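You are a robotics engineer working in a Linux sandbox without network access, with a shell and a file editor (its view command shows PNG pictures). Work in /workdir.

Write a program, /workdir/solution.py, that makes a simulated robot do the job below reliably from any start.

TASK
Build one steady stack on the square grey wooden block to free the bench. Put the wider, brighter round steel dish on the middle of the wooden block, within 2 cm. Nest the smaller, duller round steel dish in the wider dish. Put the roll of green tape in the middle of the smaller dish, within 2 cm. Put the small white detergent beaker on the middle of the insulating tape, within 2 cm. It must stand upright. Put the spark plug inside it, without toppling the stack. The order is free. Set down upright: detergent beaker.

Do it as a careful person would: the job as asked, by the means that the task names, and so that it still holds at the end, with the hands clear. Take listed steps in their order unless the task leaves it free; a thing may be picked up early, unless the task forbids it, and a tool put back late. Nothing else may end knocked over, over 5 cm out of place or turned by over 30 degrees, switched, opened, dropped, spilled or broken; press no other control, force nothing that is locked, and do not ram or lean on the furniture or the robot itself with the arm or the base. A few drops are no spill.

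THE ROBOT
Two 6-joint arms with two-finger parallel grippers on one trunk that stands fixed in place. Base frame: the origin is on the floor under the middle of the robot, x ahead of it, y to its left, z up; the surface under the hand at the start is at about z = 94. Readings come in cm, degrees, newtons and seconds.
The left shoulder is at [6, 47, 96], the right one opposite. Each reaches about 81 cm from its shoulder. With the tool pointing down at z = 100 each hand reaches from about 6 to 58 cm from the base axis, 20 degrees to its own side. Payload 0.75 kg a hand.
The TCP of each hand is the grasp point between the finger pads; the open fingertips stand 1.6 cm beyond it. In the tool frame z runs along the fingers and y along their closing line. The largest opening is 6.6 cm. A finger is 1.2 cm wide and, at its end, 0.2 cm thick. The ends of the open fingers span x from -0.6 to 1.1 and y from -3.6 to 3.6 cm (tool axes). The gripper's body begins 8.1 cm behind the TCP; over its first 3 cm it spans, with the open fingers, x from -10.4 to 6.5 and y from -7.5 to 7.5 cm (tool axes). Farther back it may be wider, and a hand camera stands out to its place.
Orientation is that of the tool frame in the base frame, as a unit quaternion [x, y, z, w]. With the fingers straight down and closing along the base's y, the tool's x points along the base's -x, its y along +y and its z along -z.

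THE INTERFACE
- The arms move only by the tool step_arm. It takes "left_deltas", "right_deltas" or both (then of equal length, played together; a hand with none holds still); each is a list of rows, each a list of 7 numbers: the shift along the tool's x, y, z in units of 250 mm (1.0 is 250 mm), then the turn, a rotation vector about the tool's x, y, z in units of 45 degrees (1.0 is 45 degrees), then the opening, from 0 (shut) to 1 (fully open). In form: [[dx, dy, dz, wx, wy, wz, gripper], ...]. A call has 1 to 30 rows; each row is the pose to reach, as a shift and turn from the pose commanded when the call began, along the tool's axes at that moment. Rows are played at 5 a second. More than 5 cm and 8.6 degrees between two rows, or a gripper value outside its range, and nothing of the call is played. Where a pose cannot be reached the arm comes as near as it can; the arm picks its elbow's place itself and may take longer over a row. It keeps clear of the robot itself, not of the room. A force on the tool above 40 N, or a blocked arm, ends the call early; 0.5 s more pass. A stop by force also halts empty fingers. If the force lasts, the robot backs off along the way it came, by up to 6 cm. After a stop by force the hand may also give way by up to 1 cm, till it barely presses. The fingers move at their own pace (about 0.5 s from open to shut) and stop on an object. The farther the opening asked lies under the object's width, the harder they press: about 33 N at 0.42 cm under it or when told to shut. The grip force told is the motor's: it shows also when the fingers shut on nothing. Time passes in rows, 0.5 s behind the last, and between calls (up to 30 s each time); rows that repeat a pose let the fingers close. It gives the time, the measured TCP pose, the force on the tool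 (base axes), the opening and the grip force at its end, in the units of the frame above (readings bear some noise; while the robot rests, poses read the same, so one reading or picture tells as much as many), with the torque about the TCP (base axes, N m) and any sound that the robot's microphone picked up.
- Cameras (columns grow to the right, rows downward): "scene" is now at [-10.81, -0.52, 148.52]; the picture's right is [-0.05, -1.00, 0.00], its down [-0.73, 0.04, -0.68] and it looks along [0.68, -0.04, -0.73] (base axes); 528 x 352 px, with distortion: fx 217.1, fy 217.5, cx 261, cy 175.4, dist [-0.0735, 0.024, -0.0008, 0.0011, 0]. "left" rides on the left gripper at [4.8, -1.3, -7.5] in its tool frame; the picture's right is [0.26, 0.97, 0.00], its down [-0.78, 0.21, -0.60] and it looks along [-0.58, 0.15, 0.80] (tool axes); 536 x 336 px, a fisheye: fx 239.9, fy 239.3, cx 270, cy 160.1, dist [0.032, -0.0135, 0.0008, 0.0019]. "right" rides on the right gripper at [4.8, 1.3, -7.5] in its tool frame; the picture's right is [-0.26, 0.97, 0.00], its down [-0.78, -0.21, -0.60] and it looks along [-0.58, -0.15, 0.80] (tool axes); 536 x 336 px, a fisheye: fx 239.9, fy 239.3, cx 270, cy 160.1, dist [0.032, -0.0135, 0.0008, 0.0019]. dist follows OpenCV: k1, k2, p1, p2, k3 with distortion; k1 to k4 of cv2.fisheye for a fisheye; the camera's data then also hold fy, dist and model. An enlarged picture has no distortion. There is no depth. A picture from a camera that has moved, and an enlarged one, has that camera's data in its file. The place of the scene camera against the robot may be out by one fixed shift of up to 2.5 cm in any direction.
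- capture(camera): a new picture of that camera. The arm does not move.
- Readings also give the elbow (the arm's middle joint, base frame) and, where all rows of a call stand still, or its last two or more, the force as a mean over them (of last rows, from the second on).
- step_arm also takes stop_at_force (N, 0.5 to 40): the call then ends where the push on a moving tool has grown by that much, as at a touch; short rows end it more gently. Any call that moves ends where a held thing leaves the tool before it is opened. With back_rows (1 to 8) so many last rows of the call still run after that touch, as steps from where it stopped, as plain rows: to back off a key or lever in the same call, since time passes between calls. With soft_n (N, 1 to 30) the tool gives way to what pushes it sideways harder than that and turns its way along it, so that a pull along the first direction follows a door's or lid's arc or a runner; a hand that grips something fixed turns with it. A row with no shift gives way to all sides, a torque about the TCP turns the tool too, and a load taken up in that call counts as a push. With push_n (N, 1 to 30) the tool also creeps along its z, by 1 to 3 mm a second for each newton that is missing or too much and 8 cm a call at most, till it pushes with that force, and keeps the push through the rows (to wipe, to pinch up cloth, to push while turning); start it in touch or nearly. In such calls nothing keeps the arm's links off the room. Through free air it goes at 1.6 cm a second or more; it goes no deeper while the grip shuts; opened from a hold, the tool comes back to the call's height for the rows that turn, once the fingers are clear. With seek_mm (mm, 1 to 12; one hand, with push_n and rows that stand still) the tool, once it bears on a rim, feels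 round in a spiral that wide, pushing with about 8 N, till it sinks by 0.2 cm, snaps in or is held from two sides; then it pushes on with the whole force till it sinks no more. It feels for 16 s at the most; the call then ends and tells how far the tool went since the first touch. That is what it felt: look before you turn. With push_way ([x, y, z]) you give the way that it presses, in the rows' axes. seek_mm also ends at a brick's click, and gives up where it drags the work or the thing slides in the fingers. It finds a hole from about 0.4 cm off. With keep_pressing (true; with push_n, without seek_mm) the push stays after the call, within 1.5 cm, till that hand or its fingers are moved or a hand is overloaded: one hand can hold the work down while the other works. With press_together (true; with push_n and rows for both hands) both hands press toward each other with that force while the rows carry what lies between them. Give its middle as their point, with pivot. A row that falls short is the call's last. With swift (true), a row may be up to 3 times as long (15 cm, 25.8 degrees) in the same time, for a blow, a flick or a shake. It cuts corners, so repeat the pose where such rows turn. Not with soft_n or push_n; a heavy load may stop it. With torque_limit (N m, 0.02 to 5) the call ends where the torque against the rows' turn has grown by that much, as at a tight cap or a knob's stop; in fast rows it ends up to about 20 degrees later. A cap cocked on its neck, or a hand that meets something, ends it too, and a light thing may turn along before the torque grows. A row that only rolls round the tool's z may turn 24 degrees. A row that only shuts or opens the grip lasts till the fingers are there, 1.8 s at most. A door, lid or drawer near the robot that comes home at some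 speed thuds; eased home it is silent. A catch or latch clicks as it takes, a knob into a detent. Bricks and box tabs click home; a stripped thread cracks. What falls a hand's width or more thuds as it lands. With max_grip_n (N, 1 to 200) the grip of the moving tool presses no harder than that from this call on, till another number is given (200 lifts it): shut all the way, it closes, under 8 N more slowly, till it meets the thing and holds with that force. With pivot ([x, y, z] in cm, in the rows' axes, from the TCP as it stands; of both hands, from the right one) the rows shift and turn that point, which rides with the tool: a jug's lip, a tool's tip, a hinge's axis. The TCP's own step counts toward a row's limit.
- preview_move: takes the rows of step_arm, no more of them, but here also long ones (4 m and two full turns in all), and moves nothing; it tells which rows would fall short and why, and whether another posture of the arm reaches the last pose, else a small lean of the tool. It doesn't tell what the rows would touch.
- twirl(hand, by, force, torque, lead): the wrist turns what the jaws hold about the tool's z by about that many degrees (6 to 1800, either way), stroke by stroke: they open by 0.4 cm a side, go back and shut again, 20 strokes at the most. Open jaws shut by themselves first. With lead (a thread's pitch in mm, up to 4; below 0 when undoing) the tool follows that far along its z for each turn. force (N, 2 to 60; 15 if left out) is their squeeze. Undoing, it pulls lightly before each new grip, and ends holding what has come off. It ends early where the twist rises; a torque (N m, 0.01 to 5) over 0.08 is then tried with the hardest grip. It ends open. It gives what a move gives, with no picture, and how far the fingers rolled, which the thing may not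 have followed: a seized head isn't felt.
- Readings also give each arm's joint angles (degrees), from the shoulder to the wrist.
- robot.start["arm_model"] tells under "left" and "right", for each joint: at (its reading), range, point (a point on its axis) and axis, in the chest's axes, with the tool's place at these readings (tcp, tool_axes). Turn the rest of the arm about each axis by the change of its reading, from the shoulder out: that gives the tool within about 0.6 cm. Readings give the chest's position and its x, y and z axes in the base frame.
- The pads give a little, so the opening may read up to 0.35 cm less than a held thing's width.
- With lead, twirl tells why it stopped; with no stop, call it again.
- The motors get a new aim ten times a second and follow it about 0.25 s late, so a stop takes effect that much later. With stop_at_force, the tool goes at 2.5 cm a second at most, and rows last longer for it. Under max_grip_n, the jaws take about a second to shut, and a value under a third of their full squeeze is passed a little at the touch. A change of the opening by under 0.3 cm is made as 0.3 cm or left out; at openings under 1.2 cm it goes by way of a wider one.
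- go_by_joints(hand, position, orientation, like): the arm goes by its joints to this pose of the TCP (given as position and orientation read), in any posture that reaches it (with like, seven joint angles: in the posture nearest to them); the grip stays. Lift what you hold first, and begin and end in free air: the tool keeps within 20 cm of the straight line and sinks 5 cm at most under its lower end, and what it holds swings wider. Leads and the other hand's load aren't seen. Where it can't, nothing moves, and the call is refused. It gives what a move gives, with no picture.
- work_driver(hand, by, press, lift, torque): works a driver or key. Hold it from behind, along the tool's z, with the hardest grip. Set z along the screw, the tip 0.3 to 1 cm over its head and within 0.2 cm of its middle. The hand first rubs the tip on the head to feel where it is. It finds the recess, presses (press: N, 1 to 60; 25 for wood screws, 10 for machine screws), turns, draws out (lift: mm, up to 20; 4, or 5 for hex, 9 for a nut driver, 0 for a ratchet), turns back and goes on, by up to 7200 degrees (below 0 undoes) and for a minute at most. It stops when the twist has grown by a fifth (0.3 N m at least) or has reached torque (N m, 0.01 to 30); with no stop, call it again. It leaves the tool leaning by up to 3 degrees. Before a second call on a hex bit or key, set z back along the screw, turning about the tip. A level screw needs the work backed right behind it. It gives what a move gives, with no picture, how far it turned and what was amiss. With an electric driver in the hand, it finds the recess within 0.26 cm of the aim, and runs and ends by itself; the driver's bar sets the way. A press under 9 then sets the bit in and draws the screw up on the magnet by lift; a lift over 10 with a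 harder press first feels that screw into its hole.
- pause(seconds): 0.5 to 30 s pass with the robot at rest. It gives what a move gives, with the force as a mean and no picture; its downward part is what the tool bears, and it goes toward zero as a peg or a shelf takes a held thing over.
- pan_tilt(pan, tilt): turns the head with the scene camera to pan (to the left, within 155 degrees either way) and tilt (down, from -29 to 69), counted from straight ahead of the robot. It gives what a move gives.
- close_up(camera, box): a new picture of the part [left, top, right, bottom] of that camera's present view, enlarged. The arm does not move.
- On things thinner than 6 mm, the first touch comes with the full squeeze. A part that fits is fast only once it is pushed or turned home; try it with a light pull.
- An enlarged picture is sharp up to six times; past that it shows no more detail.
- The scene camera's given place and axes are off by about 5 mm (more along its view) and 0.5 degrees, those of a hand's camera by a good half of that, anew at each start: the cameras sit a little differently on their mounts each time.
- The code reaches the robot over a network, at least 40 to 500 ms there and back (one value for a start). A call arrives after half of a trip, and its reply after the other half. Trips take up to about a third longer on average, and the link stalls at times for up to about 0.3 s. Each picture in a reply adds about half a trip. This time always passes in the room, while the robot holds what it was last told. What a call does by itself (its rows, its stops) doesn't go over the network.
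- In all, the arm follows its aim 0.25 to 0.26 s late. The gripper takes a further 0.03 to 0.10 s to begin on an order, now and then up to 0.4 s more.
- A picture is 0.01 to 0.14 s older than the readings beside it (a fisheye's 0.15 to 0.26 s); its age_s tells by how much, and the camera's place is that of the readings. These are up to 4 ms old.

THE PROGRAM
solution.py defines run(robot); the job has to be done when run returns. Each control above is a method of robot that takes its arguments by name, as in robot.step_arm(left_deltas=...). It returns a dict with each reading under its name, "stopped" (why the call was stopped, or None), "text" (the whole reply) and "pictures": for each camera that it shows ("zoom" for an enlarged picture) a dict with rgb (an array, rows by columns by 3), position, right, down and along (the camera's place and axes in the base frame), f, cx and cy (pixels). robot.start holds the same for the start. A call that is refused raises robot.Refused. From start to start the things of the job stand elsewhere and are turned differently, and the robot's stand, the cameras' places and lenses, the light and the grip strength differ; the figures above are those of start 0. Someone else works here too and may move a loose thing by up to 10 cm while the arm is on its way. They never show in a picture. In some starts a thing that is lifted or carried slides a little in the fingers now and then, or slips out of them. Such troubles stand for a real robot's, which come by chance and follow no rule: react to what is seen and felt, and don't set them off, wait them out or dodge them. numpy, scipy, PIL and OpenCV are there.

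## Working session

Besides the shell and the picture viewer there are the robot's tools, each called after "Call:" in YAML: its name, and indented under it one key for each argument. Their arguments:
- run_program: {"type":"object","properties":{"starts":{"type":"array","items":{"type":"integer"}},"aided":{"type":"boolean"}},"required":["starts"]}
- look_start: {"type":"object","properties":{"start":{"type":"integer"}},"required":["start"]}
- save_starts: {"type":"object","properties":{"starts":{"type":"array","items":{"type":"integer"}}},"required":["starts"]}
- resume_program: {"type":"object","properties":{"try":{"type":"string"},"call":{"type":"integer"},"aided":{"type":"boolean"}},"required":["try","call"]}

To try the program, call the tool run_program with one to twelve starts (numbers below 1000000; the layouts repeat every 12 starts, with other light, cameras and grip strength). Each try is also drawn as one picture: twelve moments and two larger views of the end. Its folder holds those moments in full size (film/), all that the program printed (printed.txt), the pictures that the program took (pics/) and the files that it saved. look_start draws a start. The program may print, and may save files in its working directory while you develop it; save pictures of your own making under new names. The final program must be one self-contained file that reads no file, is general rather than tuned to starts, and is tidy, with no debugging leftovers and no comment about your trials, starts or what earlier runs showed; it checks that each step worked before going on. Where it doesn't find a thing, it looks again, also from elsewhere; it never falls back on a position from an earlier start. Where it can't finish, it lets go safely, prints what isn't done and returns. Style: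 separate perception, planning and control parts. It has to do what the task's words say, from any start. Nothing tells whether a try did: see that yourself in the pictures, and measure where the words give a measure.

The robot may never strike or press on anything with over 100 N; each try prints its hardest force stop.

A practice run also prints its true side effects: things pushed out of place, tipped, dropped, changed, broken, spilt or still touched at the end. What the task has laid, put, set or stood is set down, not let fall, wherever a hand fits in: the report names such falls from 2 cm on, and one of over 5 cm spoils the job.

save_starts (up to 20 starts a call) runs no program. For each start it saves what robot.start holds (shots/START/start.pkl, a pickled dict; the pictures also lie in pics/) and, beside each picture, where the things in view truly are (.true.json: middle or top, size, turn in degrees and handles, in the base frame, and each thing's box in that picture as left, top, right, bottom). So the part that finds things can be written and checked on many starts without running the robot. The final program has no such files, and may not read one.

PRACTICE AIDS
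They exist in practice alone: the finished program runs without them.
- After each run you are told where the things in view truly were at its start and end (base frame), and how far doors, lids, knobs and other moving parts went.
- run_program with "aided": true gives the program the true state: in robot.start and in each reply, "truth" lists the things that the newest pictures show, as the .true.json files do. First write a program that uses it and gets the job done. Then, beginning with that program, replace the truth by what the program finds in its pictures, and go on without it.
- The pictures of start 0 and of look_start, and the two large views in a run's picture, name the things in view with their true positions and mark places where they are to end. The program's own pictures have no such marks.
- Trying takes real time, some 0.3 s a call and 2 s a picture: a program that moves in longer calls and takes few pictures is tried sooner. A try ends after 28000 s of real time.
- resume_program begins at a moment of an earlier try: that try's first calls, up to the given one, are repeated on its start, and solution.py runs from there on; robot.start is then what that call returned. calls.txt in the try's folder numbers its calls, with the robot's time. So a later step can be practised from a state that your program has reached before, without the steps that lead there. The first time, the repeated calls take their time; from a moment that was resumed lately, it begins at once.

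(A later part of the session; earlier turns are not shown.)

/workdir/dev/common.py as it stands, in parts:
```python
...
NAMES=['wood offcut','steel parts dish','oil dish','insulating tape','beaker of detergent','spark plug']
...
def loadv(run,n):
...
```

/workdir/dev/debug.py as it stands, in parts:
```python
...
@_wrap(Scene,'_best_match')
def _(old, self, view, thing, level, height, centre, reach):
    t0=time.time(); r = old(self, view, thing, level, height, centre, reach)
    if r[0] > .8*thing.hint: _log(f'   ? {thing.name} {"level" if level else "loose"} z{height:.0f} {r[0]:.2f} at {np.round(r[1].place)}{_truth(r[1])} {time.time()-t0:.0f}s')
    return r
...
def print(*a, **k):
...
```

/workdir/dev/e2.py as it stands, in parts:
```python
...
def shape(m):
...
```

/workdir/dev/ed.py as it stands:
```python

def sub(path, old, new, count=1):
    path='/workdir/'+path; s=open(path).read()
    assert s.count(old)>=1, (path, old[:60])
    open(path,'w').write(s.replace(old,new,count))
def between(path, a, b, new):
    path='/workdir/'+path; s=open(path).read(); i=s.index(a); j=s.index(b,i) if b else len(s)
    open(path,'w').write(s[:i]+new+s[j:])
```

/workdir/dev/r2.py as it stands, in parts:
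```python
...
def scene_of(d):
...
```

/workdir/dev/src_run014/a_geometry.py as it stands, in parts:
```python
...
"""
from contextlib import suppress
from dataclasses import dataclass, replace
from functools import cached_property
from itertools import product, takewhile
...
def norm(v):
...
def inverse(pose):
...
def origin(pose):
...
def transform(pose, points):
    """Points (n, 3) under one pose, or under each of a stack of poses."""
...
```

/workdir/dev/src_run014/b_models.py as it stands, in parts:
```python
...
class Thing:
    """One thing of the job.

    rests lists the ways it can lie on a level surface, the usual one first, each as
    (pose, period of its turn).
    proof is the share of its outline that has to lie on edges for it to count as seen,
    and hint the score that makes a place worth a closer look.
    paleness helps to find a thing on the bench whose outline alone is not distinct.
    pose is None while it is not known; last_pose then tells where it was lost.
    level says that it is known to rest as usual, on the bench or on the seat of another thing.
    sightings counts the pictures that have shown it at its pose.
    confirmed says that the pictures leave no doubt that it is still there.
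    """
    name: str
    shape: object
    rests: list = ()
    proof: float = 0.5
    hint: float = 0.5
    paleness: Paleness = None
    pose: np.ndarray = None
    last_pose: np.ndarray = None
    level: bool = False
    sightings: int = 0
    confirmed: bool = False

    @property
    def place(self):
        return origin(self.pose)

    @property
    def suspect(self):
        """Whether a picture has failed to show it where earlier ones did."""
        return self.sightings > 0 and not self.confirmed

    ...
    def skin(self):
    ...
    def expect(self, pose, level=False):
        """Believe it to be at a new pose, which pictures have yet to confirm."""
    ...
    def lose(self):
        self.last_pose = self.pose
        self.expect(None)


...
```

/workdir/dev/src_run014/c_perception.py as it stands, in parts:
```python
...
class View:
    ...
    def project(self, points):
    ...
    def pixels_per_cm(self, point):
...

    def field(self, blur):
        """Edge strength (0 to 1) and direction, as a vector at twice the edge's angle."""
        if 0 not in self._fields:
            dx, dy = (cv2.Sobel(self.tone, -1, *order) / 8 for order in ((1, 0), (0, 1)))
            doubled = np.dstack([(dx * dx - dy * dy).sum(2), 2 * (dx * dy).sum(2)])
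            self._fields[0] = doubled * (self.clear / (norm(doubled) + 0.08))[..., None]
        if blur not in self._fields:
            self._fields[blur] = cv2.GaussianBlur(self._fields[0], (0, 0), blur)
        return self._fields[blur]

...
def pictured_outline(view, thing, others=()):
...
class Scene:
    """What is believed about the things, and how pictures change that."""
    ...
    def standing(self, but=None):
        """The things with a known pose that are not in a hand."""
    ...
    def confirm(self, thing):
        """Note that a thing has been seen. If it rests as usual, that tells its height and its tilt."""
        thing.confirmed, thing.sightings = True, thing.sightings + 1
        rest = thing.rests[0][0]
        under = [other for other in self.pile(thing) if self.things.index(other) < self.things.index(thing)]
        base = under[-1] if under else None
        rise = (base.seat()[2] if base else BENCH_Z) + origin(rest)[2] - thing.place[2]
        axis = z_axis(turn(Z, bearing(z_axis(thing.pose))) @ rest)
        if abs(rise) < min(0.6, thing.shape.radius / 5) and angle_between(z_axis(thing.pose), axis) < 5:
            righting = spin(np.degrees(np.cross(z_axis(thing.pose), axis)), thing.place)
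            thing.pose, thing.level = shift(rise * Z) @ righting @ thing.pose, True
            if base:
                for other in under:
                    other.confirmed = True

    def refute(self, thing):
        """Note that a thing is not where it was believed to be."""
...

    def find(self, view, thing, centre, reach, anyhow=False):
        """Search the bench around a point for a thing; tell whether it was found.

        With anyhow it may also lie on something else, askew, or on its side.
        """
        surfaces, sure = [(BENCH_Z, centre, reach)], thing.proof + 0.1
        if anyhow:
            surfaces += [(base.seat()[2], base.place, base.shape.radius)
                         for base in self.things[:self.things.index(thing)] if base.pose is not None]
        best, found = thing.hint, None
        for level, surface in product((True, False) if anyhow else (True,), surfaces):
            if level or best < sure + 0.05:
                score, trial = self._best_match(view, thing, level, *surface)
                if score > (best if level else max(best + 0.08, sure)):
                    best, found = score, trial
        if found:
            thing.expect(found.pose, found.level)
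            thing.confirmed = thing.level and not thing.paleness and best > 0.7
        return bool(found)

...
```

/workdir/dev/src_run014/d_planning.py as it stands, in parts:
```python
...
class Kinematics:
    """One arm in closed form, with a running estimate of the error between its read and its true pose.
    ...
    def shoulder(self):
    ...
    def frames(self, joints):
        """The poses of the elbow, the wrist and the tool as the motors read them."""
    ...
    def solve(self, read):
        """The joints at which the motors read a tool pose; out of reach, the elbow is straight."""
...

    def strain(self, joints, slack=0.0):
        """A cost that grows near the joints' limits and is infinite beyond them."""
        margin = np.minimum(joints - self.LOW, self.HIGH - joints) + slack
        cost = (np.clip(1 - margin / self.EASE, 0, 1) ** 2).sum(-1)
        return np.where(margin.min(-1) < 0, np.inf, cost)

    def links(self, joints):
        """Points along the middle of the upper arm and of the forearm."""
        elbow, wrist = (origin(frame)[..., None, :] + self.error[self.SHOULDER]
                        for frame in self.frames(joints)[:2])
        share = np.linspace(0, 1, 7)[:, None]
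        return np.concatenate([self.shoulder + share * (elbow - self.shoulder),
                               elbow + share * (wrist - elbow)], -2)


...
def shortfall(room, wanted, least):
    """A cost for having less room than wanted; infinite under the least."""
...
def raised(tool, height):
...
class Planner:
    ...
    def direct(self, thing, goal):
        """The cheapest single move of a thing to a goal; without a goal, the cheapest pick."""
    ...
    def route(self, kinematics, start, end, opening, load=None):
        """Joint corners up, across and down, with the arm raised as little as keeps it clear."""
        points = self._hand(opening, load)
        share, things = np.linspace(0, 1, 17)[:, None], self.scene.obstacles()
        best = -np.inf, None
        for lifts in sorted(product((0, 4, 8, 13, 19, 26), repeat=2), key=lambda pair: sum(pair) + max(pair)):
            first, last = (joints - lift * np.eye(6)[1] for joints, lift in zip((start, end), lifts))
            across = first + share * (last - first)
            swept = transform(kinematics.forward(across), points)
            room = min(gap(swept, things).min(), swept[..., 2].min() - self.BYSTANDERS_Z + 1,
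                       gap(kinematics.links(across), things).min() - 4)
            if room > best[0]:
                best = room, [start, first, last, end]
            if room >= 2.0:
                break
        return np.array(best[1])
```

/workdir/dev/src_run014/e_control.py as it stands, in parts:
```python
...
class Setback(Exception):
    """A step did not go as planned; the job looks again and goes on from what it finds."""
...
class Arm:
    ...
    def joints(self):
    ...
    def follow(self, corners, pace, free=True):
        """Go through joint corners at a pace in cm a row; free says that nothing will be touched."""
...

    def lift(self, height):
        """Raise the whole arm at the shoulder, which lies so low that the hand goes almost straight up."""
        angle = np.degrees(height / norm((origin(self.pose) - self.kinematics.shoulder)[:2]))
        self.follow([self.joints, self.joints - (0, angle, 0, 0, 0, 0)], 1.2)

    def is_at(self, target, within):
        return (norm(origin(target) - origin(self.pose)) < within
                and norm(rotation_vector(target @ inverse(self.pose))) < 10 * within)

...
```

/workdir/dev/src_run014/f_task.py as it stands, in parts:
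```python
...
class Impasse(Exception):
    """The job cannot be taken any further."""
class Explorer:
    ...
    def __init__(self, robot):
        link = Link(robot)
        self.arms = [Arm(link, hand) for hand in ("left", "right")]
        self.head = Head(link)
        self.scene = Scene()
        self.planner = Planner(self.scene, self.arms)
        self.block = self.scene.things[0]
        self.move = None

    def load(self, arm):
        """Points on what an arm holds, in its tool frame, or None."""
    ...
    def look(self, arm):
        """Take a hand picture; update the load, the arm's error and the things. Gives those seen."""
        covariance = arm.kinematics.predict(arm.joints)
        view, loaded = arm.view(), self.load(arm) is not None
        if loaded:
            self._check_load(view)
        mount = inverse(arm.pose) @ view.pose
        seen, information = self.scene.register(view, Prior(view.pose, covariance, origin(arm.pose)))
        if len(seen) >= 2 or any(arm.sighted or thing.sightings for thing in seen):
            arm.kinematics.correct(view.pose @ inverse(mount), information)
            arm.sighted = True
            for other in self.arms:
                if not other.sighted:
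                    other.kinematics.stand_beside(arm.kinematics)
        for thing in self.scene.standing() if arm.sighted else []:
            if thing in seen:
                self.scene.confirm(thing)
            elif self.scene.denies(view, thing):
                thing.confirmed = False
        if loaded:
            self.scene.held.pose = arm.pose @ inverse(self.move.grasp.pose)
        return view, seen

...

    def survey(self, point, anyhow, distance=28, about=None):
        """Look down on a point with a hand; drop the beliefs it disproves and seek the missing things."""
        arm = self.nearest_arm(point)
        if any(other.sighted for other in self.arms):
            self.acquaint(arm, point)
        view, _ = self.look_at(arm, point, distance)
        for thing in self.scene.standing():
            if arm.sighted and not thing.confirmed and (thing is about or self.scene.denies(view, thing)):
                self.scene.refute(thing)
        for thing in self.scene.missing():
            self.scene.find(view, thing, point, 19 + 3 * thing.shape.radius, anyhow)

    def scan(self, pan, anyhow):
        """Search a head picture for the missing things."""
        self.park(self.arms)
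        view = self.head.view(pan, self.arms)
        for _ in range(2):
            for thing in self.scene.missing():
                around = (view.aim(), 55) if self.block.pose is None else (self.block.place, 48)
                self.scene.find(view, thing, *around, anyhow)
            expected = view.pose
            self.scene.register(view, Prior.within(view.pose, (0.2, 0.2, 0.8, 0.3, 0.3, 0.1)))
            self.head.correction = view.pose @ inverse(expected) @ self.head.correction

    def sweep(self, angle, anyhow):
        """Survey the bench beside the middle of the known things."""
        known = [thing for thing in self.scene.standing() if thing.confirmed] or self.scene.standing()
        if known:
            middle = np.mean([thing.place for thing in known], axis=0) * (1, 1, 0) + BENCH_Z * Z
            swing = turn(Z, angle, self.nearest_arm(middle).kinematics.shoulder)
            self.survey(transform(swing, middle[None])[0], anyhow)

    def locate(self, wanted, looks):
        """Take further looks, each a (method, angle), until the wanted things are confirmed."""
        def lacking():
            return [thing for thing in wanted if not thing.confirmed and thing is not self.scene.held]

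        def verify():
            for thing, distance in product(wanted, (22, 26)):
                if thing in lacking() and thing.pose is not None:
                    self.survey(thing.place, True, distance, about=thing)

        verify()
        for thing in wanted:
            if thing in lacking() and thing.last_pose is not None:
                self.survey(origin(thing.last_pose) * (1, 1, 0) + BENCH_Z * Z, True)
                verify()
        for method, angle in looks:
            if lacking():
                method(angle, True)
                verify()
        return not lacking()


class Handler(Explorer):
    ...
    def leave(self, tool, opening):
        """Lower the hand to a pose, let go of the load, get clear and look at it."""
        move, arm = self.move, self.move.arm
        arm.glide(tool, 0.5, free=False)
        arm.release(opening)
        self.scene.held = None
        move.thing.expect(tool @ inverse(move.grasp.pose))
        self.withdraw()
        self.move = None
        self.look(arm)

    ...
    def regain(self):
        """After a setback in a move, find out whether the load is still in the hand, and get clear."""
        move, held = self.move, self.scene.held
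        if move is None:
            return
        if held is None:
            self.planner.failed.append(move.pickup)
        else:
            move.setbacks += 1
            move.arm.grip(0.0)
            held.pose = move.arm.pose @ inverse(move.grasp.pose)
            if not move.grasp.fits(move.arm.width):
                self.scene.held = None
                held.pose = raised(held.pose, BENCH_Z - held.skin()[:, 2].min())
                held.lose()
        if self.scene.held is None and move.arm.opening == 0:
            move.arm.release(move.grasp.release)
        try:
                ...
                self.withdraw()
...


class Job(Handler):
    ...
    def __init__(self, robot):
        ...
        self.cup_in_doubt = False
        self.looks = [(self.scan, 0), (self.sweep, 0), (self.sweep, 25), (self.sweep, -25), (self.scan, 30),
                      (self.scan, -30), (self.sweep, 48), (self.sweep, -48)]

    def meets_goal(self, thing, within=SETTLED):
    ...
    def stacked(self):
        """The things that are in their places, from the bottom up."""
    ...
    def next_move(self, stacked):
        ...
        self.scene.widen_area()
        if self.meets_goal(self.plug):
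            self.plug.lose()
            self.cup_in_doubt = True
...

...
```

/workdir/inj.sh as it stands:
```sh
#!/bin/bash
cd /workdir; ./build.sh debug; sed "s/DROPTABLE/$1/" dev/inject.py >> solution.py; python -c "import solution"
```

```bash
cd /workdir/dev && cat > /tmp/e1.py <<'EOF'
import sys; sys.path.insert(0,'/workdir/dev')
from ed import *
A,B,C,D,E,F=['src/'+n+'.py' for n in 'a_geometry b_models c_perception d_planning e_control f_task'.split()]
sub(A,"from contextlib import suppress\n","from contextlib import suppress\nfrom copy import copy\n")
# last_pose: where it was last seen or let go
sub(B,"    pose is None while it is not known; last_pose then tells where it was lost.\n",
      "    pose is None while it is not known; last_pose tells where it was last seen or let go.\n")
sub(B,"""        self.last_pose = self.pose
        self.expect(None)""","""        self.expect(None)""")
sub(C,'''    def field(self, blur):''','''    def without(self, outlines):
        """A copy of the view that leaves out a narrow band along each of the outlines."""
        view = copy(self)
        view.clear, view._fields = self.clear.copy(), {}
        for points in outlines:
            for point, pixel in zip(points, self.project(points).round().astype(int).tolist()):
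                cv2.circle(view.clear, pixel, round(0.3 * self.pixels_per_cm(point)), 0, -1)
        return view

    def field(self, blur):''')
sub(C,'''            if base:
                for other in under:
                    other.confirmed = True
''','''            for other in under:
                other.confirmed = True
        thing.last_pose = thing.pose
''')
between(C,"    def find(self, view, thing, centre, reach, anyhow=False):","        if anyhow:",'''    def find(self, view, thing, centre, reach):
        """Search the bench around a point for a thing; tell whether it was found.

        The edges of the other things do not count for it. One that has been lost
        may also lie on something else, askew, or on its side.
        """
        others, anyhow = self.standing(but=thing), thing.pose is None and thing.last_pose is not None
        view = view.without(pictured_outline(view, other, others)[0] for other in others)
        surfaces, sure = [(BENCH_Z, centre, reach)], thing.proof + 0.1
''')
# kinematics
between(D,"    def strain(self","    def links(",'''    def wrist_radius(self, joints):
        """How far the wrist is from the upright axis of the shoulder."""
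        return np.sin(np.radians(np.cumsum(joints[..., 1:3], -1))) @ self.lengths[:2]

    def lifted(self, joints, height):
        """The joints with the hand raised: by the shoulder alone when far out, straight up when close in."""
        tool = self.frames(joints)[2]
        swung = joints - np.degrees(height / max(norm((origin(tool) - self.mount)[:2]), 25)) * np.eye(6)[1]
        straight = np.clip(self.solve(raised(tool, height)), self.LOW - 3, self.HIGH + 3)
        return straight + np.interp(self.wrist_radius(joints), (20, 32), (0, 1)) * (swung - straight)

    def strain(self, joints, slack=0.0):
        """A cost that grows near the joints' limits and is infinite beyond them."""
        margin = np.minimum(joints - self.LOW, self.HIGH - joints) + slack
        cost = (np.clip(1 - margin / self.EASE, 0, 1) ** 2).sum(-1)
        return np.where(margin.min(-1) < 0, np.inf, cost + shortfall(self.wrist_radius(joints) + slack, 18, 8))

''')
sub(D,'''product((0, 4, 8, 13, 19, 26), repeat=2)''','''product((0, 3, 6, 10, 15, 21), repeat=2)''')
sub(D,'''first, last = (joints - lift * np.eye(6)[1] for joints, lift in zip((start, end), lifts))''','''first, last = map(kinematics.lifted, (start, end), lifts)''')
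between(E,"    def lift(self","    def is_at(",'''    def lift(self, height):
        self.follow([self.joints, self.kinematics.lifted(self.joints, height)], 1.2)

''')
# task
s=open('/workdir/'+F).read()
for a,b in [("def survey(self, point, anyhow, distance","def survey(self, point, distance"),
 ("19 + 3 * thing.shape.radius, anyhow)","19 + 3 * thing.shape.radius)"),
 ("def scan(self, pan, anyhow)","def scan(self, pan)"),("*around, anyhow)","*around)"),
 ("def sweep(self, angle, anyhow)","def sweep(self, angle)"),("middle[None])[0], anyhow)","middle[None])[0])"),
 ("self.survey(thing.place, True, distance","self.survey(thing.place, distance"),("BENCH_Z * Z, True)","BENCH_Z * Z)"),
 ("method(angle, True)","method(angle)"),
 ("""            thing.confirmed = False
            raise Setback(f"the fingers did not""","""            self.scene.refute(thing)
            raise Setback(f"the fingers did not"""),
 ("""        self.move = None

    def load""","""        self.move = None

    def load"""),
 ("""        move.thing.expect(tool @ inverse(move.grasp.pose))
""","""        move.thing.expect(tool @ inverse(move.grasp.pose))
        move.thing.last_pose, move.thing.fallen = move.thing.pose, False
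"""),
 ("""                held.pose = raised(held.pose, BENCH_Z - held.skin()[:, 2].min())
""","""                held.last_pose, held.fallen = raised(held.pose, BENCH_Z - held.skin()[:, 2].min()), True
"""),
 ("""        if self.meets_goal(self.plug):
""","""        if stacked and stacked[-1].fallen:
            move = self.planner.direct(stacked[-1], self.goals[stacked[-1]])
            if np.isfinite(move.cost):
                return move
        if self.meets_goal(self.plug):
"""),
 ("""(self.sweep, -25), (self.scan, 30),
                      (self.scan, -30), (self.sweep, 48), (self.sweep, -48)]""","""(self.sweep, -25), (self.scan, 30),
                      (self.sweep, 48), (self.scan, -30), (self.sweep, -48)]"""),
 ]:
    assert a in s, a
    s=s.replace(a,b)
open('/workdir/'+F,'w').write(s)
sub(B,"    confirmed: bool = False\n","    confirmed: bool = False\n    fallen: bool = False\n")
sub(B,"    confirmed says that the pictures leave no doubt that it is still there.\n","    confirmed says that the pictures leave no doubt that it is still there.\n    fallen says that it slipped from the fingers and has not been set down since.\n")
EOF
python /tmp/e1.py && grep -n "def get_bearings" -A10 ../src/f_task.py && for s in 1 3 4 5 6 7 8 9 10 11 0 2; do r=$(ls -d ../runs/013_start* | while read d; do n=${d##*start}; [ $((n%12)) = $s ] && echo $d; done); echo "$s $(grep -E '^#|^==|lost|None' $r/log.txt | sed '/== pick/,$d' | cut -c1-22 | tr '\n' '|' | sed 's/  */ /g; s/look c[0-9]* [0-9.]*s *j*u*m*p*/L/g')"; done
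```

```text
338:    def get_bearings(self):
339-        """Find the things with the head, and then with a hand, which calibrates its arm on them."""
340-        for count, (method, angle) in enumerate(self.looks):
341-            if not any(arm.sighted for arm in self.arms) or self.scene.missing() and count < 4:
342-                method(angle, False)
343-        if not any(arm.sighted for arm in self.arms):
344-            raise Impasse("the things of the job are not found")
345-
346-    def peer_into_cup(self):
347-        """Look down into the beaker to see whether the plug is in it."""
348-        if self.plug.pose is not None:
1 #1 scan |#2 L |
3 #1 scan |#2 L |
4 #1 scan |#2 L |!! lost spark plug|
5 #1 scan |#2 L |#3 L |
6 #1 scan |#2 L |
7 #1 scan | small dish None 0|#2 L |!! lost beaker|#3 L |#4 L |
8 #1 scan |#2 L |#3 L |
9 #1 scan |#2 L |
10 #1 scan |#2 L |#3 L |
11 #1 scan |#2 L |
0 #1 scan |#2 L |
2 #1 scan |#2 L |
```

```bash
cd /workdir/dev && cat > /tmp/e2.py <<'EOF'
import sys; sys.path.insert(0,'/workdir/dev')
from ed import *
between('src/f_task.py',"        for count, (method, angle) in enumerate(self.looks):","    def peer_into_cup",'''        looks = iter(self.looks)
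        for method, angle in looks:
            method(angle)
            if any(arm.sighted for arm in self.arms):
                self.locate(self.scene.things, looks)
                return
        raise Impasse("the things of the job are not found")

''')
EOF
python /tmp/e2.py
cat > s1.py <<'EOF'
# replay finds after a loss: new code on recorded views
from common import *
from r2 import scene_of
import re
for run in sys.argv[1:]:
    n=None; done=set()
    for line in open(f'/workdir/runs/{run}/log.txt'):
        m=re.match(r'#(\d+) (look|scan)',line)
        if m: n=int(m[1]) if m[2]=='look' else None
        m=re.match(r'   \? (wooden block|wide dish|small dish|tape|beaker|spark plug) (level|loose) z(\d+) ([\d.]+) at \[(.*?)\]',line)
        if m and n and (n,m[1]) not in done:
            done.add((n,m[1]))
            try: v,d=loadv(run,n)
            except FileNotFoundError: continue
            v.pose=d['after']; sc=scene_of(d); i=[t.name for t in sc.things].index(m[1]); t=sc.things[i]
            if d['held'] is not None: continue
            t.pose=None; t.last_pose=np.eye(4); t.sightings=0
            out=[]
            old=Scene._best_match
            def bm(self,view,thing,level,*s):
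                r=old(self,view,thing,level,*s); out.append(f"{'L' if level else 'a'}{s[0]:.0f}:{r[0]:.2f}"); return r
            Scene._best_match=bm
            c=np.array(list(map(float,m[5].split()))); t0=time.time()
            ok=sc.find(v,t,c,15); Scene._best_match=old
            T=np.array(d['truth'][NAMES[i]]['centre'])
            print(run[-3:],n,m[1][:6],'was',m[2],m[3],m[4],'| now',*out, ok and np.round(transform(t.pose,np.array([[0,0,0 if i==5 else t.shape.height/2]]))[0]-T,1), f'{time.time()-t0:.0f}s',flush=True)
EOF
(timeout 550 python s1.py 014_start127 014_start120 014_start121 014_start123 014_start124 014_start125 > /tmp/a.txt 2>&1 &) ; timeout 550 python s1.py 014_start126 014_start128 014_start129 014_start130 014_start131 > /tmp/b.txt 2>&1; sleep 20; cat /tmp/a.txt /tmp/b.txt
```

```text
127 3 spark  was level 94 0.63 | now L94:0.63 L99:0.00 L95:0.00 L96:0.01 L94:0.00 [ 2.  2. -0.] 4s
127 12 small  was level 100 0.42 | now L94:0.20 L99:0.24 L100:0.34 a94:0.25 a99:0.28 a100:0.45 False 7s
127 14 small  was level 100 0.55 | now L94:0.21 L99:0.17 L100:0.31 a94:0.27 a99:0.18 a100:0.34 False 7s
127 64 wide d was level 94 0.45 | now L94:0.46 L99:0.80 [ 2.1  1.5 -0. ] 1s
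127 64 small  was level 94 0.75 | now L94:0.75 L99:0.31 L100:0.40 [1.9 1.2 0.1] 2s
120 12 small  was level 94 0.70 | now L94:0.71 L99:0.00 L100:0.00 [-0.2 -1.1  0. ] 1s
120 30 beaker was level 94 0.96 | now L94:0.96 L99:0.30 L100:0.00 L101:0.00 L103:0.00 [-0.1 -0.7 -0. ] 1s
120 50 spark  was level 94 0.55 | now L94:0.55 L99:0.20 L100:0.00 L101:0.12 L103:0.00 L103:0.05 [-0.4 -0.8  0.2] 6s
121 27 beaker was level 94 0.96 | now L94:0.96 L99:0.21 L100:0.00 L101:0.00 L103:0.00 [-1.9  0.  -0. ] 1s
121 35 spark  was level 94 0.60 | now L94:0.60 L99:0.00 L100:0.00 L101:0.00 L103:0.00 L103:0.00 [-1.9 -0.1 -0. ] 3s
123 3 spark  was level 95 0.26 | now L94:0.18 L99:0.14 L95:0.28 L94:0.00 L96:0.00 L94:0.14 a94:0.22 a99:0.18 a95:0.28 a94:0.00 a96:0.00 a94:0.12 False 10s
123 11 spark  was level 94 0.38 | now L94:0.39 L99:0.00 L100:0.00 L94:0.14 L96:0.00 L94:0.00 a94:0.39 a99:0.00 a100:0.00 a94:0.14 a96:0.00 a94:0.00 [ 1.8  1.8 -0. ] 8s
123 22 tape was level 94 0.94 | now L94:0.94 L99:0.16 L100:0.00 L101:0.11 [2.  1.6 0.1] 1s
126 7 wide d was level 94 0.78 | now L94:0.78 L99:0.25 [-1.7 -0.   0. ] 1s
126 20 small  was level 94 0.82 | now L94:0.82 L99:0.08 L100:0.00 [-2.  -0.4  0.1] 1s
128 17 small  was loose 94 0.44 | now L94:0.24 L99:0.27 L100:0.32 a94:0.48 a99:0.40 a100:0.84 [-1.9 -0.5 -0.4] 7s
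129 37 spark  was level 94 0.48 | now L94:0.48 L99:0.29 L100:0.00 L101:0.18 L103:0.00 L103:0.04 a94:0.52 a99:0.30 a100:0.00 a101:0.19 a103:0.00 a103:0.03 [-0.7  2.8  0.2] 13s
129 48 spark  was level 94 0.57 | now L94:0.57 L99:0.25 L100:0.00 L101:0.00 L103:0.00 L103:0.00 [-0.9  2.8  0.2] 4s
130 35 spark  was level 94 0.63 | now L94:0.62 L99:0.00 L100:0.00 L101:0.00 L103:0.00 L103:0.00 [1.7 0.7 0.2] 3s
131 6 wide d was level 94 0.83 | now L94:0.83 L99:0.11 [2.4 1.9 0. ] 1s
131 27 tape was level 94 0.93 | now L94:0.93 L99:0.13 L100:0.00 L101:0.00 [2.3 1.9 0. ] 1s
131 37 beaker was level 94 0.94 | now L94:0.94 L99:0.26 L100:0.00 L101:0.00 L103:0.00 [ 2.5  1.7 -0. ] 1s
```

```bash
cd /workdir/dev && (timeout 500 python p1.py 0 1 2 3 4 5 > /tmp/a.txt 2>&1 &) ; timeout 500 python p1.py 6 7 8 9 10 11 > /tmp/b.txt 2>&1; sleep 5; cat /tmp/a.txt /tmp/b.txt | cut -c1-190
cat > /tmp/t.py <<'EOF'
import sys; sys.path.insert(0,'/workdir/dev')
from common import *
st=pickle.load(open('/workdir/shots/0/start.pkl','rb')); k=Kinematics(st,'left')
for q in ([36,-49,129,-11,84,-75],[0,-25,112,6,87,27],[0,-12,82,0,105,0],[6,4,88,3,97,115],[6,20,70,30,100,0],[6,36,62,-21,73,-25],[0,50,40,20,95,63],[0,-5,110,0,30,0],[0,10,90,0,120,0]):
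    q=np.array(q,float); p=origin(k.frames(q)[2]); print(q,'r%.0f'%k.wrist_radius(q),p)
    for h in(4,10,21): 
        l=k.lifted(q,h); print('    ',h,np.round(l),origin(k.frames(l)[2])-p,'r%.0f'%k.wrist_radius(l))
EOF
python /tmp/t.py
```

```text
0 small  l  c2.5 (st0.2 pl2.3) tilt 23/23 camx 0.3 [-56, 30, 73, 21, 87, 93] [-67, 42, 41, -10, 76, -124] 0.2s 
0 tape r  c2.6 (st0.2 pl0.8) tilt 20/20 camx -0.3 [48, 53, 35, 1, 72, -2] [65, 27, 66, -19, 82, 77] 0.1s 
0 spark  l  c3.6 (st0.3 pl3.1) tilt 20/44 camx -0.7 [-54, 27, 80, 11, 56, 147] [-66, 42, 36, -3, 59, 4] 0.3s ([0.1, -0.3, 5.0], 26)
1 spark  l  c4.4 (st0.3 pl2.6) tilt 20/44 camx -0.7 [-25, 49, 44, 18, 95, 65] [-54, 3, 89, 39, 64, -64] 0.4s ([0.3, 0.0, 5.0], 26)
2 spark  r ASIDE c7.3 (st0.2 pl5.6) tilt 15/15 camx -0.3 [38, 48, 44, 14, 82, -67] [22, 9, 102, -14, 75, 117] 7.4s ([36.2, -38.1, 95.2], 90)
2 spark  r  c2.6 (st0.1 pl1.8) tilt 28/40 camx -0.6 [-6, 6, 109, 30, 70, 72] [64, 2, 89, -37, 73, 70] 0.3s ([0.3, 0.0, 4.8], 22)
3 spark  l  c4.0 (st0.3 pl2.6) tilt 22/44 camx -0.7 [-24, 53, 37, 22, 89, 64] [-58, 20, 69, 39, 69, -65] 0.2s ([0.3, 0.0, 5.0], 26)
4 spark  l  c3.9 (st0.3 pl2.6) tilt 20/44 camx -0.7 [-10, 30, 76, -21, 71, -96] [-64, 17, 73, 41, 72, -71] 0.2s ([0.3, 0.0, 5.0], 26)
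5 spark  l  c3.4 (st0.1 pl1.8) tilt 28/40 camx -0.6 [-15, 19, 94, 9, 40, 163] [-64, 14, 75, 37, 74, -69] 0.3s ([0.3, 0.0, 4.8], 22)
6 spark  l  c5.1 (st0.3 pl2.6) tilt 22/44 camx -0.7 [11, 48, 45, -21, 95, -41] [-56, -4, 96, 39, 65, -66] 8.0s ([0.3, 0.0, 5.0], 26)
7 spark  l  c4.1 (st0.1 pl1.8) tilt 30/40 camx -0.6 [27, 29, 80, 26, 86, 78] [-7, -18, 106, 40, 89, -86] 0.3s ([0.1, 0.3, 4.8], 22)
8 spark  l  c2.7 (st0.1 pl1.8) tilt 28/40 camx -0.6 [-27, 46, 51, 20, 102, 47] [-60, 8, 82, 36, 71, -67] 0.2s ([0.3, 0.0, 4.8], 22)
9 spark  l  c3.9 (st0.3 pl2.6) tilt 22/44 camx -0.7 [-30, 10, 103, 8, 46, 134] [-70, 9, 82, 42, 75, -76] 0.2s ([0.3, 0.0, 5.0], 26)
10 spark  l ASIDE c5.9 (st0.0 pl5.8) tilt 10/0 camx 0.0 [-12, 40, 57, -7, 76, -44] [-40, 44, 49, 0, 86, 110] 3.9s ([46.8, 14.8, 95.2], 90)
10 spark  l  c2.6 (st0.1 pl1.8) tilt 28/40 camx -0.6 [-52, 39, 63, 29, 76, 92] [-45, -9, 99, 31, 63, -53] 0.3s ([0.3, 0.0, 4.8], 22)
11 tape l  c3.3 (st0.1 pl0.7) tilt 10/10 camx -0.2 [-31, 53, 35, -3, 83, 20] [-35, 22, 71, -4, 78, 25] 0.2s 
11 spark  l  c6.6 (st0.3 pl2.6) tilt 22/44 camx -0.7 [-20, 4, 110, -1, 44, 156] [-54, 9, 83, 39, 64, -64] 4.9s ([0.3, 0.0, 5.0], 26)
[ 36. -49. 129. -11.  84. -75.] r6 [ 17.85  50.93 102.42]
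     4 [ 36. -47. 121. -11.  90. -76.] [0. 0. 4.] r6
     10 [ 36. -43. 107. -11.  99. -78.] [ 0.  0. 10.] r6
     21 [ 36. -31.  79. -12. 115. -81.] [ 0.  0. 21.] r6
[  0. -25. 112.   6.  87.  27.] r17 [ 25.11  49.08 105.52]
     4 [  0. -24. 104.   6.  94.  28.] [0. 0. 4.] r17
     10 [  0. -21.  90.   6. 105.  29.] [ 0.  0. 10.] r17
     21 [  0. -10.  58.   7. 126.  32.] [ 0.  0. 21.] r17
[  0. -12.  82.   0. 105.   0.] r22 [ 29.56  47.   116.26]
     4 [  0. -11.  73.   0. 112.   0.] [-0.55  0.    3.98] r21
     10 [  0.  -7.  56.   0. 123.   0.] [-1.6   0.   10.07] r19
     21 [  0.   7.  25.   0. 123.   0.] [ 4.89  0.   17.12] r20
[  6.   4.  88.   3.  97. 115.] r32 [ 34.72  51.06 105.75]
     4 [  6.  -4.  88.   3.  97. 115.] [-1.61 -0.17  3.89] r28
     10 [  6. -16.  88.   3.  97. 115.] [-4.98 -0.52  9.22] r20
     21 [  6. -37.  88.   3.  97. 115.] [-13.66  -1.44  16.75] r5
[  6.  20.  70.  30. 100.   0.] r40 [ 41.75  60.65 107.69]
     4 [  6.  14.  70.  30. 100.   0.] [-1.42 -0.15  3.79] r37
     10 [  6.   5.  70.  30. 100.   0.] [-4.26 -0.45  9.16] r32
     21 [  6. -11.  70.  30. 100.   0.] [-11.47  -1.21  17.57] r20
[  6.  36.  62. -21.  73. -25.] r48 [57.41 45.52 98.08]
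     4 [  6.  32.  62. -21.  73. -25.] [-0.32 -0.03  3.95] r46
     10 [  6.  25.  62. -21.  73. -25.] [-1.36 -0.14  9.81] r43
     21 [  6.  13.  62. -21.  73. -25.] [-5.   -0.53 20.07] r36
[ 0. 50. 40. 20. 95. 63.] r53 [57.68 53.8  96.94]
     4 [ 0. 46. 40. 20. 95. 63.] [-0.23  0.    3.96] r52
     10 [ 0. 39. 40. 20. 95. 63.] [-1.13 -0.    9.84] r49
     21 [ 0. 27. 40. 20. 95. 63.] [-4.52  0.   20.18] r41
[  0.  -5. 110.   0.  30.   0.] r26 [ 46.42  47.   104.56]
     4 [  0.  -9. 107.   0.  34.   0.] [-0.53  0.    3.98] r25
     10 [  0. -13. 102.   0.  39.   0.] [-1.64  0.    9.89] r23
     21 [  0. -19.  89.   0.  49.   0.] [-4.74  0.   20.86] r18
[  0.  10.  90.   0. 120.   0.] r35 [ 28.01  47.   105.59]
     4 [  0.   1.  90.   0. 120.   0.] [-1.81  0.    3.39] r30
     10 [  0. -13.  90.   0. 120.   0.] [-5.48  0.    7.82] r22
     21 [  0. -38.  90.   0. 120.   0.] [-14.48   0.    13.2 ] r5
```

```bash
cd /workdir/dev && python - <<'EOF'
from ed import *
sub('src/d_planning.py',"""        swung = joints - np.degrees(height / max(norm((origin(tool) - self.mount)[:2]), 25)) * np.eye(6)[1]
""","""        swung = joints - min(np.degrees(height / norm((origin(tool) - self.mount)[:2])), 26) * np.eye(6)[1]
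""")
sub('src/d_planning.py',"(20, 32), (0, 1)","(24, 40), (0, 1)")
EOF
python /tmp/t.py | grep -E '^\[| 21 '; cd ..; sed -i 's/^def _(old, self, view, thing, level, height, centre, reach):/def _(old, self, view, thing, level, height, centre, reach):/' dev/debug.py; ./inj.sh "{4:[(3,'carry',0.9)],5:[(2,'carry',0.95)],9:[(1,'carry',0.8)],6:[(4,'lift',0.9)]}"; grep -n "124" -c runs/014_start124/log.txt; grep -E '!!' runs/014_start124/log.txt
```

```text
[ 36. -49. 129. -11.  84. -75.] r6 [ 17.85  50.93 102.42]
     21 [ 36. -31.  79. -12. 115. -81.] [ 0.  0. 21.] r6
[  0. -25. 112.   6.  87.  27.] r17 [ 25.11  49.08 105.52]
     21 [  0. -10.  58.   7. 126.  32.] [ 0.  0. 21.] r17
[  0. -12.  82.   0. 105.   0.] r22 [ 29.56  47.   116.26]
     21 [  0.  20.  15.   0. 126.   0.] [10.38  0.   14.36] r27
[  6.   4.  88.   3.  97. 115.] r32 [ 34.72  51.06 105.75]
     21 [  6.   0.  54.   4. 111. 117.] [ 0.48  0.39 19.16] r24
[  6.  20.  70.  30. 100.   0.] r40 [ 41.75  60.65 107.69]
     21 [  6.  -6.  70.  30. 100.   0.] [-8.83 -0.93 15.03] r24
[  6.  36.  62. -21.  73. -25.] r48 [57.41 45.52 98.08]
     21 [  6.  13.  62. -21.  73. -25.] [-5.   -0.53 20.07] r36
[ 0. 50. 40. 20. 95. 63.] r53 [57.68 53.8  96.94]
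     21 [ 0. 27. 40. 20. 95. 63.] [-4.52  0.   20.18] r41
[  0.  -5. 110.   0.  30.   0.] r26 [ 46.42  47.   104.56]
     21 [ 0. -6. 72.  0. 65.  0.] [-0.92  0.   20.79] r24
[  0.  10.  90.   0. 120.   0.] r35 [ 28.01  47.   105.59]
     21 [  0.  -5.  73.   0. 122.   0.] [-0.1   0.   12.44] r25
2084 solution.py
1
!! lost spark plug
!! DROP (3, 'carry', 0.8) [ 36.61  13.27 109.8 ]
!! setback dropped (3, 'carry', 0.8)
!! lost tape
!! MOVED spark plug [50.0, 30.2, 95.2]->[45.0, 38.2, 95.0] tilt 30
!! lost spark plug
!! setback the spark plug is not seen in its place
!! lost spark plug
```

Call:
run_program:
  starts: [139,151,163,136,137,141,138,134]
  aided: true

```text
start 139: the program ran to its end; ended at 193 s after 120 calls; force stops 0; side effects: none; picture: runs/016_start139/film.png
truly, at the start (base frame, cm): steel parts dish middle [60.8, 39.2, 96.1], turned 129.0 degrees; wood offcut middle [28.3, 56.4, 96.5], turned -50.0 degrees; oil dish middle [16.1, 80.4, 95.7], turned -141.0 degrees; insulating tape middle [41.7, 65.8, 94.9], turned 61.0 degrees; beaker of detergent middle [49.5, 60.8, 97.8], turned -45.0 degrees; spark plug middle [35.0, 74.4, 95.2], turned -54.0 degrees
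truly, at the end (base frame, cm): steel parts dish middle [28.3, 56.4, 101.1], turned 105.0 degrees; wood offcut middle [28.3, 56.4, 96.5], turned -50.0 degrees; oil dish middle [28.3, 56.6, 102.1], turned 59.0 degrees; insulating tape middle [28.2, 56.5, 101.7], turned 22.0 degrees; beaker of detergent middle [28.1, 56.7, 106.5], turned -36.0 degrees; spark plug middle [28.2, 57.0, 106.6], turned 80.0 degrees; oiling brush middle [66.0, 49.8, 94.7], turned 135.0 degrees
The stack is complete.
real 398 s, 41 looks

start 151: the program ran to its end; ended at 243 s after 135 calls; force stops 0; side effects: none; picture: runs/016_start151/film.png
truly, at the start (base frame, cm): steel parts dish middle [60.8, 39.2, 96.1], turned 129.0 degrees; wood offcut middle [28.3, 56.4, 96.5], turned -50.0 degrees; oil dish middle [16.1, 80.4, 95.7], turned -141.0 degrees; insulating tape middle [41.7, 65.8, 94.9], turned 61.0 degrees; beaker of detergent middle [49.5, 60.8, 97.8], turned -45.0 degrees; spark plug middle [35.0, 74.4, 95.2], turned -54.0 degrees
truly, at the end (base frame, cm): steel parts dish middle [28.3, 56.3, 101.1], turned 105.0 degrees; wood offcut middle [28.3, 56.4, 96.5], turned -50.0 degrees; oil dish middle [28.2, 56.4, 102.1], turned 102.0 degrees; insulating tape middle [28.1, 56.4, 101.7], turned 9.0 degrees; beaker of detergent middle [28.3, 56.4, 106.5], turned -88.0 degrees; spark plug middle [28.1, 56.8, 106.7], turned 87.0 degrees; oiling brush middle [66.0, 49.8, 94.7], turned 135.0 degrees
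The stack is complete.
real 532 s, 45 looks; #5 beaker of moved 8.9; #27 lost beaker

start 163: the program ran to its end; ended at 238 s after 130 calls; force stops 0; side effects: none; picture: runs/016_start163/film.png
truly, at the start (base frame, cm): steel parts dish middle [60.8, 39.2, 96.1], turned 129.0 degrees; wood offcut middle [28.3, 56.4, 96.5], turned -50.0 degrees; oil dish middle [16.1, 80.4, 95.7], turned -141.0 degrees; insulating tape middle [41.7, 65.8, 94.9], turned 61.0 degrees; beaker of detergent middle [49.5, 60.8, 97.8], turned -45.0 degrees; spark plug middle [35.0, 74.4, 95.2], turned -54.0 degrees
truly, at the end (base frame, cm): steel parts dish middle [28.5, 56.4, 101.1], turned 106.0 degrees; wood offcut middle [28.3, 56.4, 96.5], turned -50.0 degrees; oil dish middle [28.3, 56.6, 102.1], turned 31.0 degrees; insulating tape middle [28.3, 56.6, 101.7], turned 14.0 degrees; beaker of detergent middle [28.3, 56.9, 106.5], turned -36.0 degrees; spark plug middle [28.4, 57.6, 106.7], turned 81.0 degrees; oiling brush middle [66.0, 49.8, 94.7], turned 135.0 degrees
The stack is complete.
real 485 s, 44 looks; #2 lost spark plug; #3 lost spark plug

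start 136: the program ran to its end; ended at 234 s after 142 calls; force stops 0; side effects: tape was dropped, not set down; insulating tape was let fall 10 cm into its place; picture: runs/016_start136/film.png
truly, at the start (base frame, cm): steel parts dish middle [38.2, -9.8, 96.1], turned 135.0 degrees; wood offcut middle [36.2, 11.9, 96.5], turned 13.0 degrees; oil dish middle [36.7, 33.1, 95.7], turned 98.0 degrees; insulating tape middle [49.8, 19.9, 94.9], turned 130.0 degrees; beaker of detergent middle [50.7, 7.9, 97.8], turned -122.0 degrees; spark plug middle [50.0, 30.2, 95.2], turned 93.0 degrees; plastic water pitcher middle [42.5, -76.5, 103.3], turned 0.0 degrees; cork-lined clutch plate middle [63.0, -44.0, 94.2], turned -60.0 degrees; cork-lined clutch plate middle [64.0, -55.5, 94.2], turned -78.0 degrees; empty clutch basket middle [64.0, -31.5, 96.6], turned -90.0 degrees
truly, at the end (base frame, cm): steel parts dish middle [36.4, 12.0, 101.1], turned 150.0 degrees; wood offcut middle [36.2, 11.9, 96.5], turned 13.0 degrees; oil dish middle [36.2, 11.9, 102.1], turned 57.0 degrees; insulating tape middle [36.3, 12.0, 101.7], turned -101.0 degrees; beaker of detergent middle [36.5, 12.3, 106.5], turned -131.0 degrees; spark plug middle [37.0, 12.4, 106.7], turned 5.0 degrees; plastic water pitcher middle [42.5, -76.5, 103.3], turned 0.0 degrees; cork-lined clutch plate middle [63.0, -44.0, 94.2], turned -60.0 degrees; cork-lined clutch plate middle [64.0, -55.5, 94.2], turned -78.0 degrees; empty clutch basket middle [64.0, -31.5, 96.6], turned -90.0 degrees
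The stack is complete.
real 456 s, 44 looks; #20 dropped (3, 'carry', 0.9); #20 lost tape

start 137: the program ran to its end; ended at 391 s after 137 calls; force stops 0; side effects: none; picture: runs/016_start137/film.png
truly, at the start (base frame, cm): steel parts dish middle [39.0, -5.9, 96.1], turned 104.0 degrees; wood offcut middle [34.5, 13.3, 96.5], turned -95.0 degrees; oil dish middle [41.5, 33.3, 95.7], turned 106.0 degrees; insulating tape middle [49.6, 19.7, 94.9], turned 26.0 degrees; beaker of detergent middle [51.8, 9.4, 97.8], turned -57.0 degrees; spark plug middle [54.5, 36.7, 95.2], turned 177.0 degrees; plastic water pitcher middle [42.5, -76.5, 103.3], turned 0.0 degrees; cork-lined clutch plate middle [63.0, -44.0, 94.2], turned -60.0 degrees; cork-lined clutch plate middle [64.0, -55.5, 94.2], turned -78.0 degrees; empty clutch basket middle [64.0, -31.5, 96.6], turned -90.0 degrees
truly, at the end (base frame, cm): steel parts dish middle [45.9, 28.4, 96.1], turned -4.0 degrees; wood offcut middle [34.5, 13.3, 96.5], turned -95.0 degrees; oil dish middle [45.8, 28.4, 97.1], turned -97.0 degrees; insulating tape middle [49.7, 19.4, 94.9], turned 26.0 degrees; beaker of detergent middle [51.8, 9.4, 97.8], turned -57.0 degrees; spark plug middle [54.5, 36.7, 95.2], turned 177.0 degrees; plastic water pitcher middle [42.5, -76.5, 103.3], turned 0.0 degrees; cork-lined clutch plate middle [63.0, -44.0, 94.2], turned -60.0 degrees; cork-lined clutch plate middle [64.0, -55.5, 94.2], turned -78.0 degrees; empty clutch basket middle [64.0, -31.5, 96.6], turned -90.0 degrees
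Stopping: not found: wide dish.
Not in place: wide dish, small dish, tape, beaker, spark plug.
real 770 s, 40 looks; #13 the left arm stopped early: stopped in row 6 (left hand): the held thi; #13 lost small dish; #17 dropped (2, 'carry', 0.95); #17 lost small dish; #21 steel par moved 1.1; #22 steel par moved 6.0; #23 the wide dish is not seen in its place; #23 steel par moved 9.0

start 141: the program ran to its end; ended at 261 s after 145 calls; force stops 0; side effects: none; picture: runs/016_start141/film.png
truly, at the start (base frame, cm): steel parts dish middle [31.6, -10.4, 96.1], turned 119.0 degrees; wood offcut middle [31.2, 14.2, 96.5], turned 100.0 degrees; oil dish middle [35.6, 39.9, 95.7], turned -26.0 degrees; insulating tape middle [47.0, 19.0, 94.9], turned -90.0 degrees; beaker of detergent middle [45.2, 10.8, 97.8], turned -26.0 degrees; spark plug middle [44.6, 28.6, 95.2], turned -170.0 degrees; plastic water pitcher middle [37.5, -76.5, 103.3], turned 0.0 degrees; cork-lined clutch plate middle [58.0, -44.0, 94.2], turned -60.0 degrees; cork-lined clutch plate middle [59.0, -55.5, 94.2], turned -78.0 degrees; empty clutch basket middle [59.0, -31.5, 96.6], turned -90.0 degrees
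truly, at the end (base frame, cm): steel parts dish middle [30.9, 14.3, 101.1], turned -149.0 degrees; wood offcut middle [31.2, 14.4, 96.5], turned 100.0 degrees; oil dish middle [31.0, 14.2, 102.1], turned -69.0 degrees; insulating tape middle [31.1, 14.1, 101.7], turned -111.0 degrees; beaker of detergent middle [31.1, 14.1, 106.5], turned -37.0 degrees; spark plug middle [31.7, 14.2, 106.7], turned 1.0 degrees; plastic water pitcher middle [37.5, -76.5, 103.3], turned 0.0 degrees; cork-lined clutch plate middle [58.0, -44.0, 94.2], turned -60.0 degrees; cork-lined clutch plate middle [59.0, -55.5, 94.2], turned -78.0 degrees; empty clutch basket middle [59.0, -31.5, 96.6], turned -90.0 degrees
The stack is complete.
real 517 s, 43 looks; #5 dropped (1, 'carry', 0.8); #5 lost wide dish

start 138: the program ran to its end; ended at 250 s after 67 calls; force stops 0; side effects: parts dish was dropped, not set down; steel parts dish was let fall 5 cm into its place; picture: runs/016_start138/film.png
truly, at the start (base frame, cm): steel parts dish middle [37.6, -6.8, 96.1], turned -171.0 degrees; wood offcut middle [34.7, 23.9, 96.5], turned -175.0 degrees; oil dish middle [38.6, 50.9, 95.7], turned -119.0 degrees; insulating tape middle [44.0, 36.8, 94.9], turned 119.0 degrees; beaker of detergent middle [49.5, 18.6, 97.8], turned 151.0 degrees; spark plug middle [54.9, 47.8, 95.2], turned 54.0 degrees; plastic water pitcher middle [42.5, -66.5, 103.3], turned 0.0 degrees; cork-lined clutch plate middle [64.0, -45.5, 94.2], turned -78.0 degrees; cork-lined clutch plate middle [63.0, -34.0, 94.2], turned -60.0 degrees; vice jaw middle [30.0, -88.0, 101.0], slid to 0.0 (shut 0.0, open 8.0); vice screw bar middle [22.5, -88.0, 98.6], turned to 0.0 degrees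 (shut 0.0, open 200.0)
truly, at the end (base frame, cm): steel parts dish middle [31.5, 25.2, 101.1], turned -161.0 degrees; wood offcut middle [34.5, 23.9, 96.5], turned -175.0 degrees; oil dish middle [38.6, 50.9, 95.7], turned -119.0 degrees; insulating tape middle [44.0, 36.8, 94.9], turned 119.0 degrees; beaker of detergent middle [49.5, 18.6, 97.8], turned 151.0 degrees; spark plug middle [54.9, 47.8, 95.2], turned 54.0 degrees; plastic water pitcher middle [42.5, -66.5, 103.3], turned 0.0 degrees; cork-lined clutch plate middle [64.0, -45.5, 94.2], turned -78.0 degrees; cork-lined clutch plate middle [63.0, -34.0, 94.2], turned -60.0 degrees; vice jaw middle [30.0, -88.0, 101.0], slid to 0.0 (shut 0.0, open 8.0); vice screw bar middle [22.5, -88.0, 98.6], turned to 0.0 degrees (shut 0.0, open 200.0)
truly, parts that move: vice jaw slides from 0 (shut) to 80 (open) mm: 0 at the start, 0 to 0 on the way, 0 at the end; vice screw bar turns from 0 (shut) to 200 (open) degrees: 0 at the start, 0 to 0 on the way, 0 at the end; parts scale tare button slides from 0 (shut) to 2 (open) mm: -0 at the start, -0 to -0 on the way, -0 at the end
Stopping: not found: wooden block, wide dish.
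Not in place: wide dish, small dish, tape, beaker, spark plug.
real 577 s, 17 looks; #7 the left arm stopped early: stopped in row 17 (left hand): the held th; #7 lost wide dish; #8 lost wooden block; #11 lost wooden block

start 134: the program ran to its end; ended at 238 s after 132 calls; force stops 0; side effects: none; picture: runs/016_start134/film.png
truly, at the start (base frame, cm): steel parts dish middle [35.8, -49.8, 96.1], turned 42.0 degrees; wood offcut middle [31.6, -19.0, 96.5], turned 37.0 degrees; oil dish middle [39.5, 4.2, 95.7], turned 150.0 degrees; insulating tape middle [45.3, -22.5, 94.9], turned 96.0 degrees; beaker of detergent middle [45.9, -30.8, 97.8], turned -94.0 degrees; spark plug middle [46.5, -10.9, 95.2], turned 104.0 degrees; oiling brush middle [51.9, -51.5, 94.7], turned 90.0 degrees
truly, at the end (base frame, cm): steel parts dish middle [31.4, -19.0, 101.1], turned 121.0 degrees; wood offcut middle [31.6, -19.0, 96.5], turned 37.0 degrees; oil dish middle [31.4, -19.1, 102.1], turned 145.0 degrees; insulating tape middle [31.5, -19.0, 101.7], turned 113.0 degrees; beaker of detergent middle [31.7, -19.1, 106.5], turned -66.0 degrees; spark plug middle [32.0, -19.0, 106.6], turned 4.0 degrees; oiling brush middle [51.9, -51.5, 94.7], turned 90.0 degrees; steel wash tray middle [62.5, -50.5, 97.7], turned -90.0 degrees; empty clutch basket middle [59.0, -71.5, 96.6], turned -90.0 degrees
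The stack is complete.
real 480 s, 45 looks
```

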